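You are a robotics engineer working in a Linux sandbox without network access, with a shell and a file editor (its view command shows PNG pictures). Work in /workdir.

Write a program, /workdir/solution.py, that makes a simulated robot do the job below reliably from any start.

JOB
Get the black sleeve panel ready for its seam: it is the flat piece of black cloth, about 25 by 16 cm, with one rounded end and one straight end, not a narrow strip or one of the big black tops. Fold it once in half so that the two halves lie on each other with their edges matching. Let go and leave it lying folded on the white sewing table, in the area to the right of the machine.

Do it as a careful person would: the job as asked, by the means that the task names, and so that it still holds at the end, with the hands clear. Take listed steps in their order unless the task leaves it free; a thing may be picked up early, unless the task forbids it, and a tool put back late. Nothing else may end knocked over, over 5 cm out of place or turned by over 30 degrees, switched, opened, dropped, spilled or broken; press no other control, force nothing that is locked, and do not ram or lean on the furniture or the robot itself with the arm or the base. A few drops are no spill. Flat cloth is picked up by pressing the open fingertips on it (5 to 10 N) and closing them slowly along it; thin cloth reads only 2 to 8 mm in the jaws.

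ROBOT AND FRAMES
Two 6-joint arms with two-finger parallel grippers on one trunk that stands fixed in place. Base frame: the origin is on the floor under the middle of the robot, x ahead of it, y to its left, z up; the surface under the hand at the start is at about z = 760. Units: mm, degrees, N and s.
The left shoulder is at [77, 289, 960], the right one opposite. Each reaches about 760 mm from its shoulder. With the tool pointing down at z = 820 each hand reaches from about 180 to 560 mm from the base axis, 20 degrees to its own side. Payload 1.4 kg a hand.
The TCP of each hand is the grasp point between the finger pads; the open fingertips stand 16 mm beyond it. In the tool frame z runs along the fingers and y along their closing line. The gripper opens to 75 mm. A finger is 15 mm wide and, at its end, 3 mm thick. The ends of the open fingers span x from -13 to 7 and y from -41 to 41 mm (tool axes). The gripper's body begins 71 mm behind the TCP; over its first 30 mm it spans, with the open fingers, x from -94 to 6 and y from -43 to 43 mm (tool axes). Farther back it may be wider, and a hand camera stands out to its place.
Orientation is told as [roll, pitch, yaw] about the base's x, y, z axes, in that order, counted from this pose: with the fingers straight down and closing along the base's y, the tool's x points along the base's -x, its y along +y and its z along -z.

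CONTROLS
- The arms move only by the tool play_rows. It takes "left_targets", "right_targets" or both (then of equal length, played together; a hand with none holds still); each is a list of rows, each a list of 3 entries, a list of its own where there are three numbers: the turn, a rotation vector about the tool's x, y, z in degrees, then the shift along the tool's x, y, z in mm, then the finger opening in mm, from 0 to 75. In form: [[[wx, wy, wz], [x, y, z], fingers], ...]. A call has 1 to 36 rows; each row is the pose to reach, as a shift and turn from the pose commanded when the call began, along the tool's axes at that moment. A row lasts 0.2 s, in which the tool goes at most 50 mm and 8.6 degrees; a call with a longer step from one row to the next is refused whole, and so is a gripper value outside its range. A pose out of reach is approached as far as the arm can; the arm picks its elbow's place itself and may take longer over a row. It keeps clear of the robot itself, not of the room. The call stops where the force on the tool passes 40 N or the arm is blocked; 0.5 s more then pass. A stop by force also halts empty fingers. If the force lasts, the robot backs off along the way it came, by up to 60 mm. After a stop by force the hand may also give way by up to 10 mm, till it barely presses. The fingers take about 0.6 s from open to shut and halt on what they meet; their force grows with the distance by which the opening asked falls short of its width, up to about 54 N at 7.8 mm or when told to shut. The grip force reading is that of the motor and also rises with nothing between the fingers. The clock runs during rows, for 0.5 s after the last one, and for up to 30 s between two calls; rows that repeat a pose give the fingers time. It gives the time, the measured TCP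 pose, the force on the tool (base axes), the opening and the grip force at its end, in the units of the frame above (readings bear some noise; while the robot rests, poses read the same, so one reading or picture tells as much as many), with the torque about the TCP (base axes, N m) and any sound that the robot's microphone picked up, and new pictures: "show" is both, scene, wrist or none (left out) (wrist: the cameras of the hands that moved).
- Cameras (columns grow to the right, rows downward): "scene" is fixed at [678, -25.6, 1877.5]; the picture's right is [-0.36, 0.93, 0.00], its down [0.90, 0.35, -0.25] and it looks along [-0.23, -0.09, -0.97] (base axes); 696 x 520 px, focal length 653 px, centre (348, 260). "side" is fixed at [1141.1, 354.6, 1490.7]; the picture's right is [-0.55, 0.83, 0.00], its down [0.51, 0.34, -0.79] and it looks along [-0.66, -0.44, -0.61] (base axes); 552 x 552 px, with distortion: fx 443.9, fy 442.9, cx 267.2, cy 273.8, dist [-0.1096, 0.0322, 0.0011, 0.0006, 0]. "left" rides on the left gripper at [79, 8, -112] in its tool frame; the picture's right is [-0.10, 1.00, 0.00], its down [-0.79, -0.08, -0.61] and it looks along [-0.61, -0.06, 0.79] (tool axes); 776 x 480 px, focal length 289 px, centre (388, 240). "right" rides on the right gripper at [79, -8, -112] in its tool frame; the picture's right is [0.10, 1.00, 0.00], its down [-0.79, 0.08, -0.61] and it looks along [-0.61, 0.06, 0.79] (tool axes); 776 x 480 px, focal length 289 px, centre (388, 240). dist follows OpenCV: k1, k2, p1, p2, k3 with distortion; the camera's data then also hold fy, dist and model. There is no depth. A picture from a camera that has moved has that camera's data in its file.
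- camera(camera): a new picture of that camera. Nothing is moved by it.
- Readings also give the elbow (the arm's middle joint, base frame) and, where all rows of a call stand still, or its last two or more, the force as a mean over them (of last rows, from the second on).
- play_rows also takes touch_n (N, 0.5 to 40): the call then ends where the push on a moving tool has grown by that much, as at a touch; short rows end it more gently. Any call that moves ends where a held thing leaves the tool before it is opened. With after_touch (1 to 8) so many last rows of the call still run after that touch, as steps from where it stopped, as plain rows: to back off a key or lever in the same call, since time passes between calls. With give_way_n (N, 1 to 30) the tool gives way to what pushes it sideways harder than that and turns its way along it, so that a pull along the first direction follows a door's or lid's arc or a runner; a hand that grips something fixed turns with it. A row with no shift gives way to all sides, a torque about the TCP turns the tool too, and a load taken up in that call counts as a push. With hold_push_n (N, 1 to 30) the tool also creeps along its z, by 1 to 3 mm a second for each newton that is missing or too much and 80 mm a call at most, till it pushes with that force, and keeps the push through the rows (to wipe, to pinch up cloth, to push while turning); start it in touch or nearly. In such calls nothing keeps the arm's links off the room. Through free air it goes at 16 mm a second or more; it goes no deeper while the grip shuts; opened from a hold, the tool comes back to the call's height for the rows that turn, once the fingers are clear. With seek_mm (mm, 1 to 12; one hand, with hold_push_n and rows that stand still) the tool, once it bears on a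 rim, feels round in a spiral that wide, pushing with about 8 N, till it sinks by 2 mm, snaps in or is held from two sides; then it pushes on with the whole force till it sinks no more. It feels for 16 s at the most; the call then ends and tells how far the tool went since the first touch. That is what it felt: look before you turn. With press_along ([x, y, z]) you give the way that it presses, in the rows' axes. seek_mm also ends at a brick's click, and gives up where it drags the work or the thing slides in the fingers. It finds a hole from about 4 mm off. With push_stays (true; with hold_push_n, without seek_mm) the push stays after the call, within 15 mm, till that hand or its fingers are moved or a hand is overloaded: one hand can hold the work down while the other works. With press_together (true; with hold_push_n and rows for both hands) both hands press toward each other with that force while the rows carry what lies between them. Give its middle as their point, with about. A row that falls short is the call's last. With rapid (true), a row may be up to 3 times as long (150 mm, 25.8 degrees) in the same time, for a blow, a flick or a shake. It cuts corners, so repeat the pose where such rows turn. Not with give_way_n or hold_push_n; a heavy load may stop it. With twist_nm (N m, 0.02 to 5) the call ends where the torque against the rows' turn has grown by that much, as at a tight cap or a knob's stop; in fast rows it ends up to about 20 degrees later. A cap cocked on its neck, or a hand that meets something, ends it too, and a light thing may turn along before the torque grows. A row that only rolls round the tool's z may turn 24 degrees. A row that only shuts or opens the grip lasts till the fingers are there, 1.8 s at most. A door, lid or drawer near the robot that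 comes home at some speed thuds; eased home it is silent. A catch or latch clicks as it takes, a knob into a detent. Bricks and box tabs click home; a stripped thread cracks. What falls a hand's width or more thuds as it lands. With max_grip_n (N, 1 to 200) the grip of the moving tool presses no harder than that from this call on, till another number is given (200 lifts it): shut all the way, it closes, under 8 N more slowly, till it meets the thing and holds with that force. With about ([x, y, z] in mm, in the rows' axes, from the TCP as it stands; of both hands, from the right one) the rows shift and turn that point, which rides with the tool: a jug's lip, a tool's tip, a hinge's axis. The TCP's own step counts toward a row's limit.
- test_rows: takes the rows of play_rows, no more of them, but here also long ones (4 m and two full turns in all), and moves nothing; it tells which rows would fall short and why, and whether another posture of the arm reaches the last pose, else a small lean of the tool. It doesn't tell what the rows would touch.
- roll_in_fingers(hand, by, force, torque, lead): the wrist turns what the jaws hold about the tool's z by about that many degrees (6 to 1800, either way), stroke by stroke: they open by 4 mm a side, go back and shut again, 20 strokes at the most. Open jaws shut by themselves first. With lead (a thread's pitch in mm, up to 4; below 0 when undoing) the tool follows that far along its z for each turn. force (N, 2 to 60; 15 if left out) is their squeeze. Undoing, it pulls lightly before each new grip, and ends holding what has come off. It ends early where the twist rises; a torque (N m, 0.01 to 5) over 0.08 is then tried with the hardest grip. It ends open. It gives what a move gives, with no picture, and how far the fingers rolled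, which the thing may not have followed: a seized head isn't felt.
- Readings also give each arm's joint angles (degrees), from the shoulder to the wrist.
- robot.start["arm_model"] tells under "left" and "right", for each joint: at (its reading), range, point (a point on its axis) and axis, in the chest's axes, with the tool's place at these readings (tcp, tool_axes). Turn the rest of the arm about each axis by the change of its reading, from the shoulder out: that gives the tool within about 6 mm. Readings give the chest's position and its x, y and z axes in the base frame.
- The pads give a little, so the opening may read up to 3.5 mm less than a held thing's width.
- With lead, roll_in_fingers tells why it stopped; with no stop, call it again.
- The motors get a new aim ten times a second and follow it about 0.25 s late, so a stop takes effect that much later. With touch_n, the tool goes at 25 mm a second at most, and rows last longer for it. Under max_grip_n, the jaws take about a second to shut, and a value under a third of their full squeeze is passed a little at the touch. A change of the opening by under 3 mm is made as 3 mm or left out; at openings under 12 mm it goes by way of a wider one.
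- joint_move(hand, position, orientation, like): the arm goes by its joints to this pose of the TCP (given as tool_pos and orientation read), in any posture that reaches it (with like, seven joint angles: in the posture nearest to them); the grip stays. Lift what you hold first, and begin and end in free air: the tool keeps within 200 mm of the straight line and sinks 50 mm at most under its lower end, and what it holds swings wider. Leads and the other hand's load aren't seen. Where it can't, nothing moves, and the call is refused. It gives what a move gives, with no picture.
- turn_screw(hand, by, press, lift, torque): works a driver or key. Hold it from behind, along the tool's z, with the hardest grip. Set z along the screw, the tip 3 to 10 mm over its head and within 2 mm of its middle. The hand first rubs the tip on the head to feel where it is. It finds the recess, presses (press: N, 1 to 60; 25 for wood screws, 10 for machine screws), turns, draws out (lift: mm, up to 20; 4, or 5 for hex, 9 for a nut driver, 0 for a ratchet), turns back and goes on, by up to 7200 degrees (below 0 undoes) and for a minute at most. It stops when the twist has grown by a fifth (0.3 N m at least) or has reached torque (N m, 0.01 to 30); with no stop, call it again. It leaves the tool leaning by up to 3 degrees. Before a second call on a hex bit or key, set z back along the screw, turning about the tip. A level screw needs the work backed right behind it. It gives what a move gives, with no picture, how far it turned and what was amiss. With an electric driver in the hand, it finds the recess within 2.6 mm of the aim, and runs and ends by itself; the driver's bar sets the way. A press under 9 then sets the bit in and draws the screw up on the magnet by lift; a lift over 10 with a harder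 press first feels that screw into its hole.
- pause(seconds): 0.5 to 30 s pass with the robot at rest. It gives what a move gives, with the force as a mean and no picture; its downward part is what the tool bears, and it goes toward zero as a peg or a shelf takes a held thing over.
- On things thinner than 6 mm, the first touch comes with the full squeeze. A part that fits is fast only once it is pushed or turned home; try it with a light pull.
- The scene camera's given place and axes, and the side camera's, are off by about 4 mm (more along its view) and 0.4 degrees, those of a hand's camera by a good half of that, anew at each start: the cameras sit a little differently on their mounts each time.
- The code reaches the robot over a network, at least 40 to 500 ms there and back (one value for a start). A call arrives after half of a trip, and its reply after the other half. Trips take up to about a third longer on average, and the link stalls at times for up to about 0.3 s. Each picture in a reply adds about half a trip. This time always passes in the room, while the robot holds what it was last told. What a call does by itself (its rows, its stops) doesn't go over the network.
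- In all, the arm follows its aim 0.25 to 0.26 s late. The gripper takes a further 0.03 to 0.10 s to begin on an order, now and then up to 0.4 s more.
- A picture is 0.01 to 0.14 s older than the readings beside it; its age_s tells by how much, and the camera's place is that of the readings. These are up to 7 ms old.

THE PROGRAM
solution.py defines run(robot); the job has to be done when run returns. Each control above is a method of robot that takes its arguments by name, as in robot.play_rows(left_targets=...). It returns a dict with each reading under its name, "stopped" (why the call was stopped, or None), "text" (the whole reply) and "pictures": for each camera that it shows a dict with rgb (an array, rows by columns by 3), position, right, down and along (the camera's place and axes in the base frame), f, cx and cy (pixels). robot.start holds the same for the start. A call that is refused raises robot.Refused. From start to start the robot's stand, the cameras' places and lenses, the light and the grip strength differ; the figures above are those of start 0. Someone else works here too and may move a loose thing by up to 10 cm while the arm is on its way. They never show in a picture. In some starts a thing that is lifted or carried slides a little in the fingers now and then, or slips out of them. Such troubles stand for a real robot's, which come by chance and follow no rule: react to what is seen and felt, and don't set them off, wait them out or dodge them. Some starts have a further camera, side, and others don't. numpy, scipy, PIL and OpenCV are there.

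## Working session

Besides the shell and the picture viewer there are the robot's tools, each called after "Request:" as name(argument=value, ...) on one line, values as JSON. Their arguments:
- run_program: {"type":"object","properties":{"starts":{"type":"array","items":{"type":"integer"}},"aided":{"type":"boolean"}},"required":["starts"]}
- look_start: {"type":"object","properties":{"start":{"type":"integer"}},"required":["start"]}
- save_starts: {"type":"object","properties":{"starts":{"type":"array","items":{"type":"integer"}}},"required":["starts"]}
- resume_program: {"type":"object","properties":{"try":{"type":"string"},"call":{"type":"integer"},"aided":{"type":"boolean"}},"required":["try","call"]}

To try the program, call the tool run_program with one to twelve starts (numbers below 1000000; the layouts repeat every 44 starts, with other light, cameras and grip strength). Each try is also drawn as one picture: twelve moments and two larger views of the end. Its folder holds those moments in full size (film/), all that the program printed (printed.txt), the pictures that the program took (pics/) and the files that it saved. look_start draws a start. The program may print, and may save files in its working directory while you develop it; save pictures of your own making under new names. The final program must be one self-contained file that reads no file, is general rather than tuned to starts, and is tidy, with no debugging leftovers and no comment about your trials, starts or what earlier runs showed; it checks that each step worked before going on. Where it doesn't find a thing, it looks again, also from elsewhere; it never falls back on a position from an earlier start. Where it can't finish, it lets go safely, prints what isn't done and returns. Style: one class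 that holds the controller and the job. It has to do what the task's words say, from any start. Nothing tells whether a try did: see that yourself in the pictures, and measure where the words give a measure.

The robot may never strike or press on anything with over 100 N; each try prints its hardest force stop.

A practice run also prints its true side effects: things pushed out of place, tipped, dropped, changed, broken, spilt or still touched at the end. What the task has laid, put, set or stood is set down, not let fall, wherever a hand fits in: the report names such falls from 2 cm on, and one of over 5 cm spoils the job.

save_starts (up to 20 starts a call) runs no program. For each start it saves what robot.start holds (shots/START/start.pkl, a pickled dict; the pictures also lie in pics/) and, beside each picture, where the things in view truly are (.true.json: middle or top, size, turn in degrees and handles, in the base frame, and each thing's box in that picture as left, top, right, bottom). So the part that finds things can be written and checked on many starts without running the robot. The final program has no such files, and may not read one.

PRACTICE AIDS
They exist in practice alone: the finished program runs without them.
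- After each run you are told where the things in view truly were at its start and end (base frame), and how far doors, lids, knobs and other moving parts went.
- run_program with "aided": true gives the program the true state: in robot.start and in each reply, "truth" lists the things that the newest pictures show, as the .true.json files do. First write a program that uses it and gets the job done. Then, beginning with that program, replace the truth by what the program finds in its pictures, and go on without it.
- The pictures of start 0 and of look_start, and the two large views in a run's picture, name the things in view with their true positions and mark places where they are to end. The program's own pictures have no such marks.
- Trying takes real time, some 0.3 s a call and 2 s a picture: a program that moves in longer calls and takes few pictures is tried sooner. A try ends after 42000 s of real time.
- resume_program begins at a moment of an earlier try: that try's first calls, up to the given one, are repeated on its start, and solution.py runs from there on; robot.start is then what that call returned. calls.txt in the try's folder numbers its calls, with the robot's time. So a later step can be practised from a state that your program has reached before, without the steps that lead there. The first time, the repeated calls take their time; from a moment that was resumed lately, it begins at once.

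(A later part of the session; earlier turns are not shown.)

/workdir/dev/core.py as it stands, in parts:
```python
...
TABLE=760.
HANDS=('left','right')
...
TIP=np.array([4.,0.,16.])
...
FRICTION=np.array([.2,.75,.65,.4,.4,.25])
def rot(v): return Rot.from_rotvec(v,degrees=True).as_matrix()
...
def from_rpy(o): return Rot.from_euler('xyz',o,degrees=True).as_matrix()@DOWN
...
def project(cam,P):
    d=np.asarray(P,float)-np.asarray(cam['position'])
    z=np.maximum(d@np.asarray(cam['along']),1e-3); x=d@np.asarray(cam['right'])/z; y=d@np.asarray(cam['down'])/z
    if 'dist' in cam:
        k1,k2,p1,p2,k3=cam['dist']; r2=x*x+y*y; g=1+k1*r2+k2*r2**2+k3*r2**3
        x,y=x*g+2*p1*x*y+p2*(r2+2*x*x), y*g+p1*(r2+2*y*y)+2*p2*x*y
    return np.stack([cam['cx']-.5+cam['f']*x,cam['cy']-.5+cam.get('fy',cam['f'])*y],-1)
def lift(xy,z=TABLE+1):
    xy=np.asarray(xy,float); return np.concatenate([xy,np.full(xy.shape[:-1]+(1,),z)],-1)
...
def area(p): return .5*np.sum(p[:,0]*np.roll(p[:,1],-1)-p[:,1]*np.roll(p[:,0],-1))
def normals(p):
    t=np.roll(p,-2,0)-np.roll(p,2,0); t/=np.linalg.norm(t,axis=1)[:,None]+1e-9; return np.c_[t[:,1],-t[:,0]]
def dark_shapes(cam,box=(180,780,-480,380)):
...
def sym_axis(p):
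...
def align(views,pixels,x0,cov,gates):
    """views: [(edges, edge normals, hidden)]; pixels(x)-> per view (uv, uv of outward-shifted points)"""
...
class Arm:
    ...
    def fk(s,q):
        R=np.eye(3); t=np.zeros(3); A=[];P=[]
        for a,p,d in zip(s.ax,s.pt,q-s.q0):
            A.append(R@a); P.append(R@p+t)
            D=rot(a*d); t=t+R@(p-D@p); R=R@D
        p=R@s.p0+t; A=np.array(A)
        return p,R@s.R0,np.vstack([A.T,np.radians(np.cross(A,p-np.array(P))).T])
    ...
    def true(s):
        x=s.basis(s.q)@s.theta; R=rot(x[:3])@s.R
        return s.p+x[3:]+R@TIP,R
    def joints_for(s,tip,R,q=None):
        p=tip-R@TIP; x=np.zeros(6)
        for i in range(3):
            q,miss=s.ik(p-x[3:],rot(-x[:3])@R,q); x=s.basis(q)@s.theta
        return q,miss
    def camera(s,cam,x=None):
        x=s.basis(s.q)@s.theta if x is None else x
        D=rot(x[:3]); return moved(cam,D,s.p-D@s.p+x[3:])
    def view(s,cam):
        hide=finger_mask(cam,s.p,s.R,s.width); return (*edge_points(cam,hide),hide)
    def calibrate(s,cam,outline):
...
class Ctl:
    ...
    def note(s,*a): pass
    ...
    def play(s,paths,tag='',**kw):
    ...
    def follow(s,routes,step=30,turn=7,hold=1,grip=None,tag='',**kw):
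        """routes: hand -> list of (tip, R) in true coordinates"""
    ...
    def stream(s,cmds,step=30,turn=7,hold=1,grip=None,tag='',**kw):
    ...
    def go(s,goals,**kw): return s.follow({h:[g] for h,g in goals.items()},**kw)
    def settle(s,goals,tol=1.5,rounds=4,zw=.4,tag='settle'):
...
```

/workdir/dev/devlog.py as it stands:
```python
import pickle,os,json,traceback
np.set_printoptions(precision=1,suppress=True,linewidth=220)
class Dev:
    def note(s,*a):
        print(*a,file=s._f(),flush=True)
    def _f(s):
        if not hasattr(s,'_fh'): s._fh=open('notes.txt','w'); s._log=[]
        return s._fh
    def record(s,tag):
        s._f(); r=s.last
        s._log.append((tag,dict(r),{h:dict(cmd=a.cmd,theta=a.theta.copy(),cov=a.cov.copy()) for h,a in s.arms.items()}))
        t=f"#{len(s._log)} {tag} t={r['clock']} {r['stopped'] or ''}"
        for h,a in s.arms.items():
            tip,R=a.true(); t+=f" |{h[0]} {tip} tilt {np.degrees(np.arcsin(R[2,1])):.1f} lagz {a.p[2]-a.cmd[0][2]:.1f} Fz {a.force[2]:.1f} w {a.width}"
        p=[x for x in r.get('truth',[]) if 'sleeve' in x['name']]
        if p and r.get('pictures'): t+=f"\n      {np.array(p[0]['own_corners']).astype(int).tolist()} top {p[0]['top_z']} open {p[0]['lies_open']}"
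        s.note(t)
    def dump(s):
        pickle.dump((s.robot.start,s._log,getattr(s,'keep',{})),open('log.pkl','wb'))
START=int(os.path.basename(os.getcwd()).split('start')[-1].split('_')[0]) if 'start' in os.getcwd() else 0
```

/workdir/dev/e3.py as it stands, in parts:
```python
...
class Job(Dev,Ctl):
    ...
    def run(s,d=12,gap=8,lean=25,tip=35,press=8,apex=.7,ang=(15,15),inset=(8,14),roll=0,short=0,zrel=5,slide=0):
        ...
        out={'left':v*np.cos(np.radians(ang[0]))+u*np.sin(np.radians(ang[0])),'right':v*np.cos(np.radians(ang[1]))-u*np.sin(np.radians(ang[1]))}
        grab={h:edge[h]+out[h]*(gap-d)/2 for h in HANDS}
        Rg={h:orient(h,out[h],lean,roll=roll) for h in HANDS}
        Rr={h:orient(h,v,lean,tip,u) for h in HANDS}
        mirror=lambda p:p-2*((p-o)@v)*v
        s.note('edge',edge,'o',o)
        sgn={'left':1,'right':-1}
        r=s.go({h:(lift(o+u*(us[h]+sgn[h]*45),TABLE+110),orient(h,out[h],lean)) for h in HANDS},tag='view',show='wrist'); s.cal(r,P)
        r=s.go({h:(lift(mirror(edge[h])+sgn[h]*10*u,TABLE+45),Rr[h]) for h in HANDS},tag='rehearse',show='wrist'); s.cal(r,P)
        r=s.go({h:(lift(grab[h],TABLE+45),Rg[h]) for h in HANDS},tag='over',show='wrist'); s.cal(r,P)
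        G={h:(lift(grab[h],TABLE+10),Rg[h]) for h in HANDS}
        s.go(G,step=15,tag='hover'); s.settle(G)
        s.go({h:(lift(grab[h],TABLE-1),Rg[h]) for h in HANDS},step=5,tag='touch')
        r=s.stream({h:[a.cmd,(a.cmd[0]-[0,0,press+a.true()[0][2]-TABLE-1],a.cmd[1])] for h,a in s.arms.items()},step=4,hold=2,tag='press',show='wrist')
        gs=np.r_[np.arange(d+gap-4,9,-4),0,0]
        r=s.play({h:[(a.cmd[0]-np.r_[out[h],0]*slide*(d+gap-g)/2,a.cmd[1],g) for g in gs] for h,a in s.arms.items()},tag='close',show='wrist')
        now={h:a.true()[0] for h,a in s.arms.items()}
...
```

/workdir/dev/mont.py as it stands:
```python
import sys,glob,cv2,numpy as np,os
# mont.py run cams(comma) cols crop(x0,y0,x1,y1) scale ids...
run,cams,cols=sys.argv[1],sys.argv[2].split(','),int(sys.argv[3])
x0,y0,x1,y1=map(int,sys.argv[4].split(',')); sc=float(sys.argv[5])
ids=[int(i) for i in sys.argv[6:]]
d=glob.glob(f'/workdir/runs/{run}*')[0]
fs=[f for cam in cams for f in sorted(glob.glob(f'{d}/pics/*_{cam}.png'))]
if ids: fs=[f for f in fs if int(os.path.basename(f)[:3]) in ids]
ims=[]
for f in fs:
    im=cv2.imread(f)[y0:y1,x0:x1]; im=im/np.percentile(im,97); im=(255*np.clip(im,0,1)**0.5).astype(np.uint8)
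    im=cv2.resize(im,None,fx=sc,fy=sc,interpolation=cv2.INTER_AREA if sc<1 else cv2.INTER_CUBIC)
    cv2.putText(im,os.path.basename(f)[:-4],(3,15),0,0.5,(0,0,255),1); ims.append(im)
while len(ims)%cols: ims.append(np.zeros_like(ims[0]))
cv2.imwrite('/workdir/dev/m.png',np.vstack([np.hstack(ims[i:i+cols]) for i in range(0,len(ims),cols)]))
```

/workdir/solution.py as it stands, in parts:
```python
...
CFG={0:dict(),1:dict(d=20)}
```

```bash
cd /workdir/dev; cat > common.py <<'E'
STIFF=np.array([80.,80,80,40,10,10])
SGN={'left':1,'right':-1}
def orient(h,out,lean,tip=0.,axis=None,roll=0.):
    """out: horizontal unit vector along which the jaws close; roll>0: outer finger lower"""
    side=np.array([-out[1],out[0],0.])*SGN[h]   # camera side
    z=np.array([0,0,-1.]); R=np.c_[side,np.cross(z,side),z]@rot([0,-lean,0])
    R=rot(np.array([-out[1],out[0],0])*roll)@R
    return rot(np.r_[axis,0]*-tip)@R if tip else R
def turn2(a): return rot([0,0,a])[:2,:2]
class Base(Dev,Ctl):
    def park(s,**kw):
        return s.go({'right':(np.array([290,-310,900.]),from_rpy([0,0,50])),'left':(np.array([290,310,900.]),from_rpy([0,0,-50]))},step=40,tag='park',**kw)
    def cal(s,r,P):
        for h,a in s.arms.items():
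            ok,f=a.calibrate(r['pictures'][h],P)
            if not ok: s.note('  cal',h,ok,*([] if f is None else [f['n'],round(f['share'],2),round(f['rms'],2),f.get('d')]))
    def shape(s,r):
        P=[p for p in dark_shapes(r['pictures']['scene']) if 25000<area(p)<38000][0]; o,u,e=sym_axis(P); v=np.array([u[1],-u[0]]); s.keep={'P':P}
        Q=np.c_[(P-o)@v,(P-o)@u]; s.Q=np.roll(Q,-np.argmax(Q[:,0]),0); s.N=normals(s.Q); s.pose=np.r_[np.degrees(np.arctan2(v[1],v[0])),o]
    def w(s,q,pose=None):
        pose=s.pose if pose is None else pose; return np.asarray(q)@turn2(pose[0]).T+pose[1:]
    def d(s,q): return np.asarray(q)@turn2(s.pose[0]).T
    def where(s,r,k=None,sd=(5.,15,15)):
        k=np.ones(len(s.Q),bool) if k is None else k
        hs=[h for h in HANDS if h in r['pictures']]
        cams=[s.arms[h].camera(r['pictures'][h]) for h in hs]; views=[s.arms[h].view(r['pictures'][h]) for h in hs]
        def pixels(x):
            A=lift(s.w(s.Q[k],x)); B=lift(s.w(s.Q[k]+s.N[k],x)); return [(project(c,A),project(c,B)) for c in cams]
        f=align(views,pixels,s.pose,np.diag(sd)**2,[40,25,15,8,4,3])
        s.note('  where',f and (f['x'],f['n'],round(float(f['share']),2),round(f['rms'],2)))
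        if f and f['share']>.6: s.pose=f['x']
    def press_cmd(s,h,tip,R,force):
        a=s.arms[h]; q,_=a.joints_for(tip,R); q2,_=a.joints_for(tip+[0,0,8],R,q); p,Rq,J=a.fk(q)
        F=np.array([0,0,-force]); tau=(np.degrees(J[3:]).T@F+J[:3].T@np.cross(Rq@TIP,F))/1000
        return a.fk(q+FRICTION*np.clip((q-q2)/.4,-1,1)+np.degrees(tau/STIFF))[:2]
    def edge_at(s,U):
        return s.Q[np.argmin(np.where((s.Q[:,0]>0)&(s.N[:,0]>.3),np.abs(s.Q[:,1]-U),1e9))]
    def pinch(s,G,w0,force,show='wrist',slide=0,outs=None):
        H={h:(lift(g,TABLE+8),R) for h,(g,R) in G.items()}
        s.go(H,step=12,grip=w0,tag='hover',hold=0); s.settle(H,rounds=2,zw=0)
        r=s.stream({h:[s.arms[h].cmd,s.press_cmd(h,lift(g,TABLE),R,0),s.press_cmd(h,lift(g,TABLE),R,force)] for h,(g,R) in G.items()},step=6,hold=1,tag='press')
        gs=np.r_[np.arange(w0-3.1,2,-3.1),0,0,0,0]
        return s.play({h:[(s.arms[h].cmd[0]-[0,0,.2*(i%2)]-(np.r_[outs[h],0]*slide*(w0-g)/2 if slide else 0),s.arms[h].cmd[1],g) for i,g in enumerate(gs)] for h in G},tag='close',show=show)
def run(robot):
    j=Job(robot)
    try: j.run(**CFG[START])
    except Exception: traceback.print_exc()
    j.dump()
E
cat > e4.py <<'E'
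class Job(Base):
    def run(s,trials):
        s.shape(s.park(show='scene')); Q=s.Q; P=s.w(Q); home=s.pose.copy()
        iS=np.argmax(Q[:,0]+.35*Q[:,1])
        def geo(inset=(14,16),ang=(0,0)):
            us={'left':Q[iS,1]-inset[0],'right':Q[:,1].min()+inset[1]}
            return {h:s.edge_at(us[h]) for h in HANDS},{h:s.d(turn2(SGN[h]*a)@[1,0]) for h,a in zip(HANDS,ang)}
        E,out=geo()
        r=s.go({h:(lift(s.w([0,E[h][1]+SGN[h]*45]),TABLE+110),orient(h,out[h],25)) for h in HANDS},tag='view',show='wrist',grip=30); s.cal(r,P)
        for i,T in enumerate(trials):
            T={**dict(d=14,gap=8,lean=25,roll=0,force=7,slide=0,inset=(14,16),ang=(0,0)),**T}; s.note('TRIAL',T)
            E,out=geo(T['inset'],T['ang'])
            r=s.go({h:(lift(s.w(E[h])-out[h]*25,TABLE+45),orient(h,out[h],T['lean'])) for h in HANDS},tag='over',show='wrist',grip=T['d']+T['gap'])
            if i==0: s.cal(r,P)
            else: s.where(r)
            E,out=geo(T['inset'],T['ang'])
            G={h:(s.w(E[h])+out[h]*(T['gap']-T['d'])/2,orient(h,out[h],T['lean'],roll=T['roll'])) for h in HANDS}
            s.pinch(G,T['d']+T['gap'],T['force'],show='none',slide=T['slide'],outs=out)
            now={h:a.true()[0] for h,a in s.arms.items()}
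            r=s.go({h:(lift(now[h][:2],TABLE+30),G[h][1]) for h in HANDS},step=8,tag='LIFT',show='wrist')
            both=all(a.width>.7 for a in s.arms.values())
            s.go({h:(lift(s.w(E[h]-[8,0],home) if both else now[h][:2],TABLE+6),G[h][1]) for h in HANDS},step=10,tag='down',hold=0)
            s.go({h:(a.true()[0]+[0,0,25],G[h][1]) for h,a in s.arms.items()},grip=30,step=8,tag='let',hold=0)
            if both: s.pose=home.copy()
E
cat > mk.sh <<'E'
#!/bin/bash
cd /workdir/dev; (cat core.py devlog.py common.py $1; echo "CFG=$2") > ../solution.py; python3 -m py_compile ../solution.py; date
E
./mk.sh e4.py '{0:dict(trials=[dict(roll=0),dict(roll=4),dict(roll=8),dict(roll=4,d=22),dict(d=30,gap=-6)]),3:dict(trials=[dict(roll=4,d=9),dict(roll=4,force=12),dict(roll=4,lean=19),dict(d=22,gap=-4),dict(d=40,gap=-6)]),2:dict(trials=[dict(roll=4),dict(roll=12),dict(roll=4,slide=1),dict(roll=0,d=22),dict(d=30,gap=0)])}'
```

```text
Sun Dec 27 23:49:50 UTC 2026
```

Request:
run_program(starts=[0,3,2], aided=true)

```text
start 0: the program ran to its end; ended at 110 s after 45 calls; force stops 0; side effects: none; picture: runs/006_start0/film.png
truly, at the start (base frame, mm): cut sleeve panel middle [430.0, -70.0, 761.0], its own corners [[364.0, -182.0, 761.0], [495.0, -181.0, 761.0], [509.0, -7.0, 761.0], [356.0, 0.0, 761.0]], 100% lying open; sewing table wing top [570.0, -70.0, 760.0], turned -90.0 degrees; feather trim middle [438.0, 230.0, 761.0], its own corners [[420.0, 359.0, 761.0], [420.0, 101.0, 761.0], [450.0, 99.0, 761.0], [450.0, 361.0, 761.0]], 100% lying open; feather trim middle [508.0, 225.0, 761.0], its own corners [[495.0, 351.0, 761.0], [500.0, 98.0, 761.0], [530.0, 102.0, 761.0], [525.0, 349.0, 761.0]], 100% lying open; handwheel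 middle [515.0, 408.0, 910.0], turned to 0.0 degrees (shut 0.0, open 360.0); lint brush middle [630.0, 157.0, 765.0], turned -82.0 degrees; empty bobbin middle [594.0, 330.0, 768.0], turned -90.0 degrees; bobbin middle [624.0, 296.0, 768.0], turned -90.0 degrees; bobbin tray middle [610.0, 330.0, 767.0], turned -90.0 degrees; empty bobbin middle [594.0, 364.0, 768.0], turned -90.0 degrees; reverse lever middle [431.0, 500.0, 816.0], turned to -0.0 degrees (shut 0.0, open 24.0); bobbin middle [627.0, 360.0, 768.0], turned -90.0 degrees
truly, at the end (base frame, mm): cut sleeve panel middle [462.0, -67.0, 762.0], its own corners [[379.0, -164.0, 761.0], [490.0, -178.0, 762.0], [540.0, -21.0, 774.0], [407.0, 15.0, 761.0]], 98% lying open; sewing table wing top [570.0, -70.0, 760.0], turned -90.0 degrees; lint brush middle [630.0, 157.0, 765.0], turned -82.0 degrees; iron cord middle [621.0, -376.0, 769.0]; feather trim middle [508.0, 225.0, 761.0], its own corners [[495.0, 351.0, 761.0], [500.0, 98.0, 761.0], [530.0, 102.0, 761.0], [525.0, 349.0, 761.0]], 100% lying open; feather trim middle [438.0, 230.0, 761.0], its own corners [[420.0, 359.0, 761.0], [420.0, 101.0, 761.0], [450.0, 99.0, 761.0], [450.0, 361.0, 761.0]], 100% lying open; thread cone middle [785.0, -35.0, 817.0], turned -90.0 degrees; side table isolator middle [777.0, 81.0, 812.0], turned to 90.0 degrees (shut 0.0, open 90.0); silicone iron rest middle [560.0, -470.0, 764.0], turned -90.0 degrees; iron middle [560.0, -470.0, 845.0], turned 0.0 degrees; thread cone middle [790.0, -125.0, 817.0], turned -90.0 degrees; iron heat dial middle [575.0, -470.0, 848.0], turned to 0.0 degrees (shut 0.0, open 270.0); mug middle [795.0, -230.0, 807.0], turned 110.0 degrees; sewing machine plug middle [776.0, 190.0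, 812.0], turned -90.0 degrees; bobbin middle [624.0, 296.0, 768.0], turned -90.0 degrees; empty bobbin middle [594.0, 330.0, 768.0], turned -90.0 degrees
truly, parts that move: handwheel turns from 0 (shut) to 360 (open) degrees: 0 at the start, 0 to 0 on the way, 0 at the end; reverse lever turns from 0 (shut) to 24 (open) degrees: -0 at the start, -0 to -0 on the way, -0 at the end; iron heat dial turns from 0 (shut) to 270 (open) degrees: 0 at the start, 0 to 0 on the way, 0 at the end; side table isolator turns from 0 (shut) to 90 (open) degrees: 90 at the start, 90 to 90 on the way, 90 at the end

start 3: the program ran to its end; ended at 3 s after 1 calls; force stops 0; side effects: none; picture: runs/006_start3/film.png
truly, at the start (base frame, mm): cut sleeve panel middle [430.0, -70.0, 761.0], its own corners [[364.0, -182.0, 761.0], [495.0, -181.0, 761.0], [509.0, -7.0, 761.0], [356.0, 0.0, 761.0]], 100% lying open; sewing table wing top [570.0, -70.0, 760.0], turned -90.0 degrees; iron cord middle [621.0, -376.0, 769.0]; iron heat dial middle [575.0, -470.0, 848.0], turned to 0.0 degrees (shut 0.0, open 270.0); feather trim middle [438.0, 230.0, 761.0], its own corners [[420.0, 359.0, 761.0], [420.0, 101.0, 761.0], [450.0, 99.0, 761.0], [450.0, 361.0, 761.0]], 100% lying open; iron middle [560.0, -470.0, 845.0], turned 0.0 degrees; silicone iron rest middle [560.0, -470.0, 764.0], turned -90.0 degrees; feather trim middle [508.0, 225.0, 761.0], its own corners [[495.0, 351.0, 761.0], [500.0, 98.0, 761.0], [530.0, 102.0, 761.0], [525.0, 349.0, 761.0]], 100% lying open; mug middle [795.0, -230.0, 807.0], turned 110.0 degrees; thread cone middle [790.0, -125.0, 817.0], turned -90.0 degrees; lint brush middle [630.0, 157.0, 765.0], turned -82.0 degrees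; handwheel middle [515.0, 408.0, 910.0], turned to 0.0 degrees (shut 0.0, open 360.0); iron plug middle [788.0, -400.0, 810.0], turned -90.0 degrees; thread cone middle [785.0, -35.0, 817.0], turned -90.0 degrees
truly, at the end (base frame, mm): cut sleeve panel middle [430.0, -70.0, 761.0], its own corners [[364.0, -182.0, 761.0], [495.0, -181.0, 761.0], [509.0, -7.0, 761.0], [356.0, 0.0, 761.0]], 100% lying open; sewing table wing top [570.0, -70.0, 760.0], turned -90.0 degrees; feather trim middle [438.0, 230.0, 761.0], its own corners [[420.0, 359.0, 761.0], [420.0, 101.0, 761.0], [450.0, 99.0, 761.0], [450.0, 361.0, 761.0]], 100% lying open; power switch middle [451.0, 492.0, 936.0], turned to 14.0 degrees (shut -14.0, open 14.0); handwheel middle [515.0, 408.0, 910.0], turned to 0.0 degrees (shut 0.0, open 360.0); reverse lever middle [431.0, 500.0, 816.0], turned to -0.0 degrees (shut 0.0, open 24.0); stitch length dial middle [453.0, 520.0, 858.0], turned to 0.0 degrees (shut -90.0, open 90.0); feather trim middle [508.0, 225.0, 761.0], its own corners [[495.0, 351.0, 761.0], [500.0, 98.0, 761.0], [530.0, 102.0, 761.0], [525.0, 349.0, 761.0]], 100% lying open; sew button middle [452.0, 555.0, 936.0], slid to -0.0 (shut 0.0, open 3.0); bobbin winder latch middle [520.0, 520.0, 993.0], turned to 0.0 degrees (shut 0.0, open 26.0); iron heat dial middle [575.0, -470.0, 848.0], turned to 0.0 degrees (shut 0.0, open 270.0); empty bobbin middle [594.0, 330.0, 768.0], turned -90.0 degrees; winder spindle middle [515.0, 550.0, 985.0], turned to 0.0 degrees (shut 0.0, open 360.0); empty bobbin middle [594.0, 364.0, 768.0], turned -90.0 degrees; iron middle [560.0, -470.0, 845.0], turned 0.0 degrees; silicone iron rest middle [560.0, -470.0, 764.0], turned -90.0 degrees
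truly, parts that move: iron heat dial turns from 0 (shut) to 270 (open) degrees: 0 at the start, 0 to 0 on the way, 0 at the end; handwheel turns from 0 (shut) to 360 (open) degrees: 0 at the start, 0 to 0 on the way, 0 at the end; power switch turns from -14 (shut) to 14 (open) degrees: 14 at the start, 14 to 14 on the way, 14 at the end; reverse lever turns from 0 (shut) to 24 (open) degrees: -0 at the start, -0 to -0 on the way, -0 at the end; stitch length dial turns from -90 (shut) to 90 (open) degrees: 0 at the start, 0 to 0 on the way, 0 at the end; sew button slides from 0 (shut) to 3 (open) mm: -0 at the start, -0 to -0 on the way, -0 at the end; bobbin winder latch turns from 0 (shut) to 26 (open) degrees: 0 at the start, 0 to 0 on the way, 0 at the end; winder spindle turns from 0 (shut) to 360 (open) degrees: 0 at the start, 0 to 0 on the way, 0 at the end
Traceback (most recent call last):
  File "solution.py", line 284, in run
    try: j.run(**CFG[START])
         ~~~~~^^^^^^^^^^^^^^
  File "solution.py", line 289, in run
    s.shape(s.park(show='scene')); Q=s.Q; P=s.w(Q); home=s.pose.copy()
    ~~~~~~~^^^^^^^^^^^^^^^^^^^^^^
  File "solution.py", line 256, in shape
    P=[p for p in dark_shapes(r['pictures']['scene']) if 25000<area(p)<38000][0]; o,u,e=sym_axis(P); v=np.array([u[1],-u[0]]); s.keep={'P':P}
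      ~~~~~~~~~~~~~~~~~~~~~~~~~~~~~~~~~~~~~~~~~~~~~~~~~~~~~~~~~~~~~~~~~~~~~~~^^^
IndexError: list index out of range

start 2: the program ran to its end; ended at 98 s after 45 calls; force stops 0; side effects: none; picture: runs/006_start2/film.png
truly, at the start (base frame, mm): cut sleeve panel middle [430.0, -20.0, 761.0], its own corners [[364.0, -132.0, 761.0], [495.0, -131.0, 761.0], [509.0, 43.0, 761.0], [356.0, 50.0, 761.0]], 100% lying open; sewing table wing top [570.0, -20.0, 760.0], turned -90.0 degrees; feather trim middle [438.0, 280.0, 761.0], its own corners [[420.0, 409.0, 761.0], [420.0, 151.0, 761.0], [450.0, 149.0, 761.0], [450.0, 411.0, 761.0]], 100% lying open; feather trim middle [508.0, 275.0, 761.0], its own corners [[495.0, 401.0, 761.0], [500.0, 148.0, 761.0], [530.0, 152.0, 761.0], [525.0, 399.0, 761.0]], 100% lying open; handwheel middle [515.0, 458.0, 910.0], turned to 0.0 degrees (shut 0.0, open 360.0); lint brush middle [630.0, 207.0, 765.0], turned -82.0 degrees; iron cord middle [621.0, -326.0, 769.0]; iron heat dial middle [575.0, -420.0, 848.0], turned to 0.0 degrees (shut 0.0, open 270.0); empty bobbin middle [594.0, 380.0, 768.0], turned -90.0 degrees; bobbin middle [624.0, 346.0, 768.0], turned -90.0 degrees; iron middle [560.0, -420.0, 845.0], turned 0.0 degrees; power switch middle [451.0, 542.0, 936.0], turned to 14.0 degrees (shut -14.0, open 14.0); silicone iron rest middle [560.0, -420.0, 764.0], turned -90.0 degrees; bobbin tray middle [610.0, 380.0, 767.0], turned -90.0 degrees; empty bobbin middle [594.0, 414.0, 768.0], turned -90.0 degrees; reverse lever middle [431.0, 550.0, 816.0], turned to -0.0 degrees (shut 0.0, open 24.0)
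truly, at the end (base frame, mm): cut sleeve panel middle [463.0, -10.0, 761.0], its own corners [[391.0, -116.0, 761.0], [509.0, -118.0, 761.0], [542.0, 45.0, 764.0], [397.0, 65.0, 761.0]], 100% lying open; sewing table wing top [570.0, -20.0, 760.0], turned -90.0 degrees; lint brush middle [630.0, 207.0, 765.0], turned -82.0 degrees; iron cord middle [621.0, -326.0, 769.0]; feather trim middle [508.0, 275.0, 761.0], its own corners [[495.0, 401.0, 761.0], [500.0, 148.0, 761.0], [530.0, 152.0, 761.0], [525.0, 399.0, 761.0]], 100% lying open; feather trim middle [438.0, 280.0, 761.0], its own corners [[420.0, 409.0, 761.0], [420.0, 151.0, 761.0], [450.0, 149.0, 761.0], [450.0, 411.0, 761.0]], 100% lying open; thread cone middle [785.0, 15.0, 817.0], turned -90.0 degrees; side table isolator middle [777.0, 131.0, 812.0], turned to 90.0 degrees (shut 0.0, open 90.0); thread cone middle [790.0, -75.0, 817.0], turned -90.0 degrees; silicone iron rest middle [560.0, -420.0, 764.0], turned -90.0 degrees; iron middle [560.0, -420.0, 845.0], turned 0.0 degrees; iron heat dial middle [575.0, -420.0, 848.0], turned to 0.0 degrees (shut 0.0, open 270.0); mug middle [795.0, -180.0, 807.0], turned 110.0 degrees; sewing machine plug middle [776.0, 240.0, 812.0], turned -90.0 degrees; bobbin middle [624.0, 346.0, 768.0], turned -90.0 degrees; empty bobbin middle [594.0, 380.0, 768.0], turned -90.0 degrees
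truly, parts that move: handwheel turns from 0 (shut) to 360 (open) degrees: 0 at the start, 0 to 0 on the way, 0 at the end; iron heat dial turns from 0 (shut) to 270 (open) degrees: 0 at the start, 0 to 0 on the way, 0 at the end; power switch turns from -14 (shut) to 14 (open) degrees: 14 at the start, 14 to 14 on the way, 14 at the end; reverse lever turns from 0 (shut) to 24 (open) degrees: -0 at the start, -0 to -0 on the way, -0 at the end; stitch length dial turns from -90 (shut) to 90 (open) degrees: 0 at the start, 0 to 0 on the way, 0 at the end; bobbin winder latch turns from 0 (shut) to 26 (open) degrees: 0 at the start, 0 to 0 on the way, 0 at the end; side table isolator turns from 0 (shut) to 90 (open) degrees: 90 at the start, 90 to 90 on the way, 90 at the end
```

```bash
cd /workdir; for r in 006_start0 006_start2; do grep -A1 'TRIAL\|LIFT\|press\|cal' runs/$r/notes.txt | grep -v '^--\|over' | sed "s/'lean': 25, //; s/, 'inset.*//; s/ t=[0-9.]* //; s/lagz [-0-9.]* //g" | cut -c1-150; done; python3 dev/mont.py 006_start0 right,left 5 290,120,490,270 1.6 $(grep LIFT runs/006_start0/notes.txt >/dev/null; ls runs/006_start0/pics | grep right.png | awk 'NR>2 && NR%2==0' | cut -c1-3 | sed 's/^0*//'); cp dev/m.png dev/a.png;  python3 dev/mont.py 006_start2 right,left 5 290,120,490,270 1.6 $(ls runs/006_start2/pics | grep right.png | awk 'NR>2 && NR%2==0' | cut -c1-3 | sed 's/^0*//'); python3 -c "
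import cv2,numpy as np
cv2.imwrite('dev/m.png',np.vstack([cv2.imread('dev/a.png'),cv2.imread('dev/m.png')]))"
```

```text
TRIAL {'d': 14, 'gap': 8, 'roll': 0, 'force': 7, 'slide': 0
#7 press |l [504.1 -25.1 757.5] tilt -0.2 Fz 8.5 w 22.5 |r [ 493.2 -181.2  760.9] tilt -0.0 Fz 11.0 w 21.4
#8 close |l [504.7 -26.  757.5] tilt -0.2 Fz 9.0 w 0.8 |r [ 493.4 -179.5  761.4] tilt -0.2 Fz 9.6 w 1.0
#9 LIFT |l [503.4 -26.4 788.3] tilt -0.2 Fz -1.6 w 0.4 |r [ 495.1 -178.6  792.3] tilt -0.2 Fz -2.0 w 1.0
      [[389, -190, 761], [492, -173, 790], [502, -5, 789], [369, -9, 761]] top 797.0 open 0.94
TRIAL {'d': 14, 'gap': 8, 'roll': 4, 'force': 7, 'slide': 0
#14 press |l [512.1 -29.6 757.5] tilt -3.9 Fz 7.5 w 22.4 |r [ 523.8 -184.8  761.8] tilt 3.8 Fz 9.2 w 22.0
#15 close |l [513.7 -31.1 757.7] tilt -3.6 Fz 6.3 w 1.7 |r [ 523.9 -184.8  761.8] tilt 4.1 Fz 9.3 w 1.2
#16 LIFT |l [512.9 -31.4 790.6] tilt -4.2 Fz 1.8 w 1.6 |r [ 524.5 -183.5  790.6] tilt 4.1 Fz -1.9 w 1.0
      [[419, -197, 761], [522, -174, 789], [514, -14, 803], [393, -17, 761]] top 803.0 open 0.91
TRIAL {'d': 14, 'gap': 8, 'roll': 8, 'force': 7, 'slide': 0
#23 press |l [506.7 -26.2 758.7] tilt -5.7 Fz 8.2 w 21.4 |r [ 494.2 -180.4  763.4] tilt 7.8 Fz 10.4 w 21.8
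#24 close |l [509.7 -28.7 757.6] tilt -5.0 Fz 8.2 w 0.0 |r [ 495.7 -180.4  761.9] tilt 7.3 Fz 9.2 w 0.0
#25 LIFT |l [502.8 -24.3 787.7] tilt -5.5 Fz -1.4 w 0.0 |r [ 496.3 -179.3  790.6] tilt 8.2 Fz -2.0 w 0.0
      [[408, -196, 761], [524, -169, 769], [522, -5, 770], [374, -17, 761]] top 776.0 open 1.0
TRIAL {'d': 22, 'gap': 8, 'roll': 4, 'force': 7, 'slide': 0
#32 press |l [519.6 -21.4 757.6] tilt -3.7 Fz 8.7 w 29.9 |r [ 544.8 -175.6  762.3] tilt 3.5 Fz 8.5 w 29.9
#33 close |l [523.4 -23.5 757.4] tilt -3.4 Fz 8.2 w 1.6 |r [ 545.2 -175.2  762.1] tilt 3.7 Fz 8.3 w 2.0
#34 LIFT |l [519.7 -21.8 784.2] tilt -4.6 Fz 0.5 w 1.4 |r [ 556.9 -172.5  781. ] tilt 1.2 Fz -0.6 w 2.0
      [[453, -206, 761], [552, -164, 778], [519, -4, 793], [391, -35, 761]] top 793.0 open 0.96
TRIAL {'d': 30, 'gap': -6, 'roll': 0, 'force': 7, 'slide': 0
#41 press |l [489.4 -24.5 757.7] tilt -0.1 Fz 10.2 w 24.4 |r [ 479.1 -181.   760.9] tilt -0.3 Fz 9.9 w 23.9
#42 close |l [491.4 -26.7 757.9] tilt 0.3 Fz 7.6 w 1.7 |r [ 478.3 -180.1  761.2] tilt 0.1 Fz 10.1 w 1.7
#43 LIFT |l [490.7 -27.6 789.6] tilt 0.1 Fz -1.4 w 1.7 |r [ 478.3 -177.7  790.9] tilt 0.1 Fz -2.5 w 1.6
      [[377, -156, 761], [476, -172, 791], [514, -27, 776], [423, 18, 761]] top 810.0 open 0.76
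TRIAL {'d': 14, 'gap': 8, 'roll': 4, 'force': 7, 'slide': 0
#5 press |l [508.9  25.  759.8] tilt -3.9 Fz 11.0 w 21.3 |r [ 493.8 -127.5  760.5] tilt 4.3 Fz 10.1 w 22.0
#6 close |l [509.6  22.2 759.9] tilt -3.7 Fz 8.2 w 1.5 |r [ 497.6 -127.9  760.5] tilt 3.6 Fz 9.7 w 1.5
#7 LIFT |l [509.3  18.7 793.2] tilt -3.9 Fz -2.2 w 1.5 |r [ 497.8 -125.7  790.5] tilt 4.0 Fz -1.7 w 1.5
      [[381, -132, 761], [492, -125, 797], [506, 35, 799], [377, 50, 761]] top 799.0 open 0.94
TRIAL {'d': 14, 'gap': 8, 'roll': 12, 'force': 7, 'slide': 0
#14 press |l [512.1  20.3 760.5] tilt -8.8 Fz 8.9 w 22.0 |r [ 500.  -132.2  762. ] tilt 11.6 Fz 9.1 w 22.4
#15 close |l [517.6  19.1 759.8] tilt -7.5 Fz 8.2 w 0.0 |r [ 506.1 -132.   760.3] tilt 10.2 Fz 8.5 w 0.0
#16 LIFT |l [512.4  21.9 794. ] tilt -8.3 Fz 0.0 w 0.0 |r [ 506.6 -130.8  787.9] tilt 12.3 Fz 0.3 w 0.0
      [[369, -132, 761], [498, -128, 762], [514, 40, 766], [364, 50, 761]] top 766.0 open 1.0
TRIAL {'d': 14, 'gap': 8, 'roll': 4, 'force': 7, 'slide': 1
#23 press |l [519.6  10.1 759.9] tilt -4.1 Fz 9.4 w 21.7 |r [ 499.2 -142.   760.4] tilt 3.7 Fz 8.8 w 22.0
#24 close |l [519.8   8.3 759.9] tilt -2.4 Fz 9.5 w 0.0 |r [ 496.4 -140.5  760.6] tilt 2.4 Fz 9.6 w 0.0
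#25 LIFT |l [516.9   9.5 784.8] tilt -4.1 Fz -1.6 w 0.0 |r [ 498.9 -141.   791.6] tilt 3.5 Fz -1.2 w 0.0
      [[379, -122, 761], [507, -127, 762], [526, 39, 783], [387, 60, 761]] top 785.0 open 1.0
TRIAL {'d': 22, 'gap': 8, 'roll': 0, 'force': 7, 'slide': 0
#32 press |l [518.3   9.  760. ] tilt 0.5 Fz 10.4 w 30.0 |r [ 494.7 -142.   760.4] tilt -0.3 Fz 9.4 w 30.0
#33 close |l [518.3   7.8 760. ] tilt 0.3 Fz 8.2 w 1.9 |r [ 492.9 -141.7  760.5] tilt 0.4 Fz 10.9 w 1.5
#34 LIFT |l [518.2   7.5 790.2] tilt -0.1 Fz -1.9 w 1.5 |r [ 493.6 -141.6  789. ] tilt 0.4 Fz -1.5 w 1.5
      [[398, -124, 761], [495, -128, 782], [527, 34, 783], [410, 57, 761]] top 800.0 open 0.88
TRIAL {'d': 30, 'gap': 0, 'roll': 0, 'force': 7, 'slide': 0
#41 press |l [496.9  23.4 759.8] tilt 0.1 Fz 9.4 w 29.6 |r [ 485.3 -127.7  760.6] tilt -0.3 Fz 10.0 w 29.6
#42 close |l [498.   24.1 760.1] tilt 0.2 Fz 8.8 w 1.9 |r [ 486.2 -127.4  760.8] tilt -0.4 Fz 10.0 w 1.9
#43 LIFT |l [495.7  23.2 789.5] tilt -0.3 Fz -0.6 w 1.9 |r [ 485.8 -125.5  789.5] tilt 0.3 Fz -2.3 w 1.9
      [[402, -122, 761], [487, -110, 778], [510, 49, 777], [395, 60, 761]] top 800.0 open 0.8
```

View /workdir/dev/m.png

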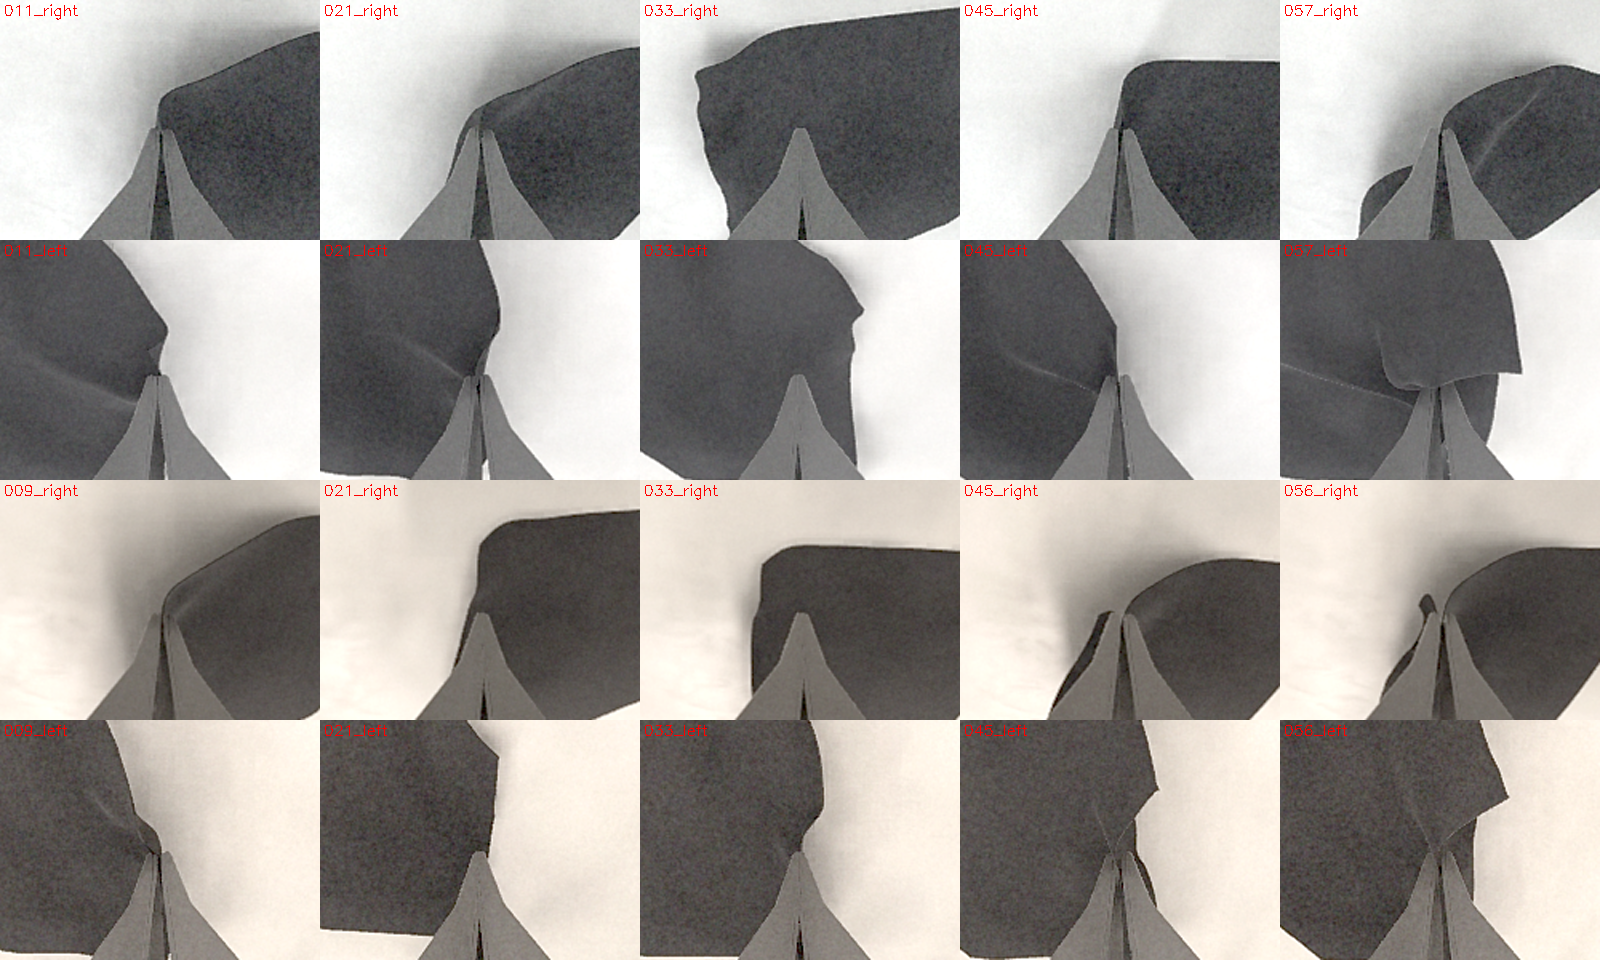

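View /workdir/runs/006_start3/pics/001_scene.png

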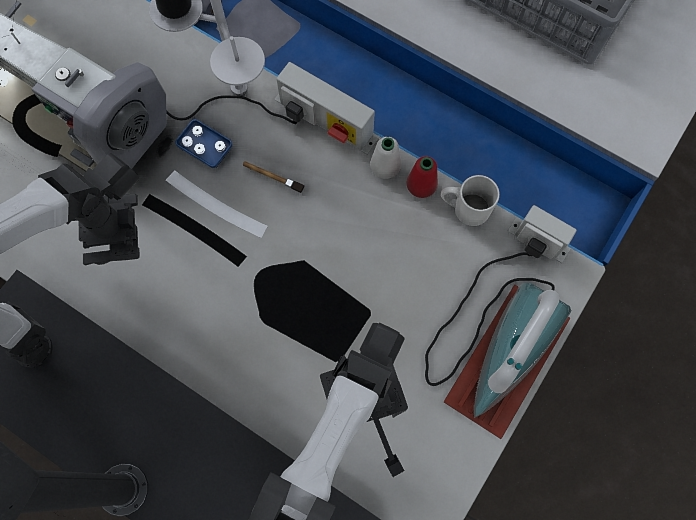

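```bash
cd /workdir/dev; sed -i "s/if p and r.get('pictures'):/if p and (r.get('pictures') or tag.isupper()):/" devlog.py
sed -i "s/np.array(\[290,-310,900.\]),from_rpy(\[0,0,50\])/np.array([250,-420,930.]),from_rpy([0,0,30])/; s/np.array(\[290,310,900.\])/np.array([260,320,920.])/" common.py
cat > e5.py <<'E'
class Job(Base):
    def run(s,d=14,gap=8,lean=25,roll=3,force=7,inset=(12,16),tip=38,rho=.97,zrel=10,over=0,peak=1.):
        s.shape(s.park(show='scene')); Q=s.Q; P=s.w(Q)
        iS=np.argmax(Q[:,0]+.35*Q[:,1])
        us={'left':Q[iS,1]-inset[0],'right':Q[:,1].min()+inset[1]}
        E={h:s.edge_at(us[h]) for h in HANDS}; v=s.d([1,0]); u=s.d([0,1])
        r=s.go({h:(lift(s.w([0,E[h][1]+SGN[h]*45]),TABLE+110),orient(h,v,25)) for h in HANDS},tag='view',show='wrist',grip=d+gap); s.cal(r,P)
        r=s.go({h:(lift(s.w(E[h]*[-1,1]+[10,0]),TABLE+45),orient(h,v,lean,tip,u)) for h in HANDS},tag='rehearse',show='wrist'); s.cal(r,P)
        r=s.go({h:(lift(s.w(E[h]-[10,0]),TABLE+45),orient(h,v,lean)) for h in HANDS},tag='over',show='wrist'); s.cal(r,P)
        G={h:(s.w(E[h]+[(gap-d)/2,0]),orient(h,v,lean,roll=roll)) for h in HANDS}
        s.pinch(G,d+gap,force,show='none')
        now={h:a.true()[0] for h,a in s.arms.items()}
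        r=s.follow({h:[(lift(now[h][:2]-v*dx,TABLE+z),G[h][1]) for dx,z in ((1,10),(10,25))] for h in HANDS},step=6,tag='LIFT',show='wrist')
        near=(Q[:,0]<-5)
        s.where(r,near)
        A={h:E[h][0]-d+over for h in HANDS}
        def arc(phi):
            res={}
            for h in HANDS:
                c,sn=np.cos(np.radians(phi)),np.sin(np.radians(phi))
                k=np.interp(phi,[0,45,90,135,180],[1,.93*peak,peak,rho,1])
                z=max(A[h]*k*sn,0); z=np.hypot(z,zrel) if phi>90 else z
                res[h]=(lift(s.w([A[h]*k*c,E[h][1]]),TABLE+z),orient(h,s.d([1,0]),lean,np.interp(phi,[60,140],[0,tip]),s.d([0,1])))
            return res
        for ps in ([45,60],[75,90],[105,120],[135,150]):
            r=s.follow({h:[arc(t)[h] for t in ps] for h in HANDS},step=6,turn=4,tag=f'CARRY{ps[-1]}',show='wrist' if ps[-1] in (90,150) else 'none')
            if r.get('pictures'): s.where(r,near&(Q[:,0]<-20))
        r=s.follow({h:[arc(t)[h] for t in (165,180)] for h in HANDS},step=5,tag='LAY'); s.settle(arc(180),rounds=2)
        s.note('goal',{h:arc(180)[h][0] for h in HANDS})
        r=s.stream({h:[a.cmd,a.cmd] for h,a in s.arms.items()},tag='laid',show='wrist',hold=0)
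        r=s.stream({h:[a.cmd,a.cmd] for h,a in s.arms.items()},grip=12,hold=1,tag='OPEN')
        now={h:a.true() for h,a in s.arms.items()}
        r=s.follow({h:[(now[h][0]+np.r_[-v*12,6],now[h][1]),(now[h][0]+np.r_[-v*30,25],now[h][1])] for h in HANDS},step=6,tag='back',show='wrist')
        r=s.go({h:(lift(s.w([-45,us[h]+SGN[h]*10]),TABLE+65),orient(h,v,20)) for h in HANDS},grip=60,tag='view',show='wrist')
        s.park(show='scene')
E
./mk.sh e5.py '{0:dict(),2:dict(peak=1.12,rho=1.0,tip=45,zrel=14),3:dict(tip=20)}'
cat > rep.sh <<'E'
#!/bin/bash
# rep.sh run pattern
for d in /workdir/runs/$1*; do echo "== $(basename $d)"; grep -A1 -E "$2" $d/notes.txt | grep -v '^--' | sed -E "s/ t=[0-9.]* //; s/lagz [-0-9.]* //g; s/ +/ /g; s/, /,/g" | cut -c1-160; cat $d/printed.txt | tail -5; done
E
chmod +x rep.sh
```

```text
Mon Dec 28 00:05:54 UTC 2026
```

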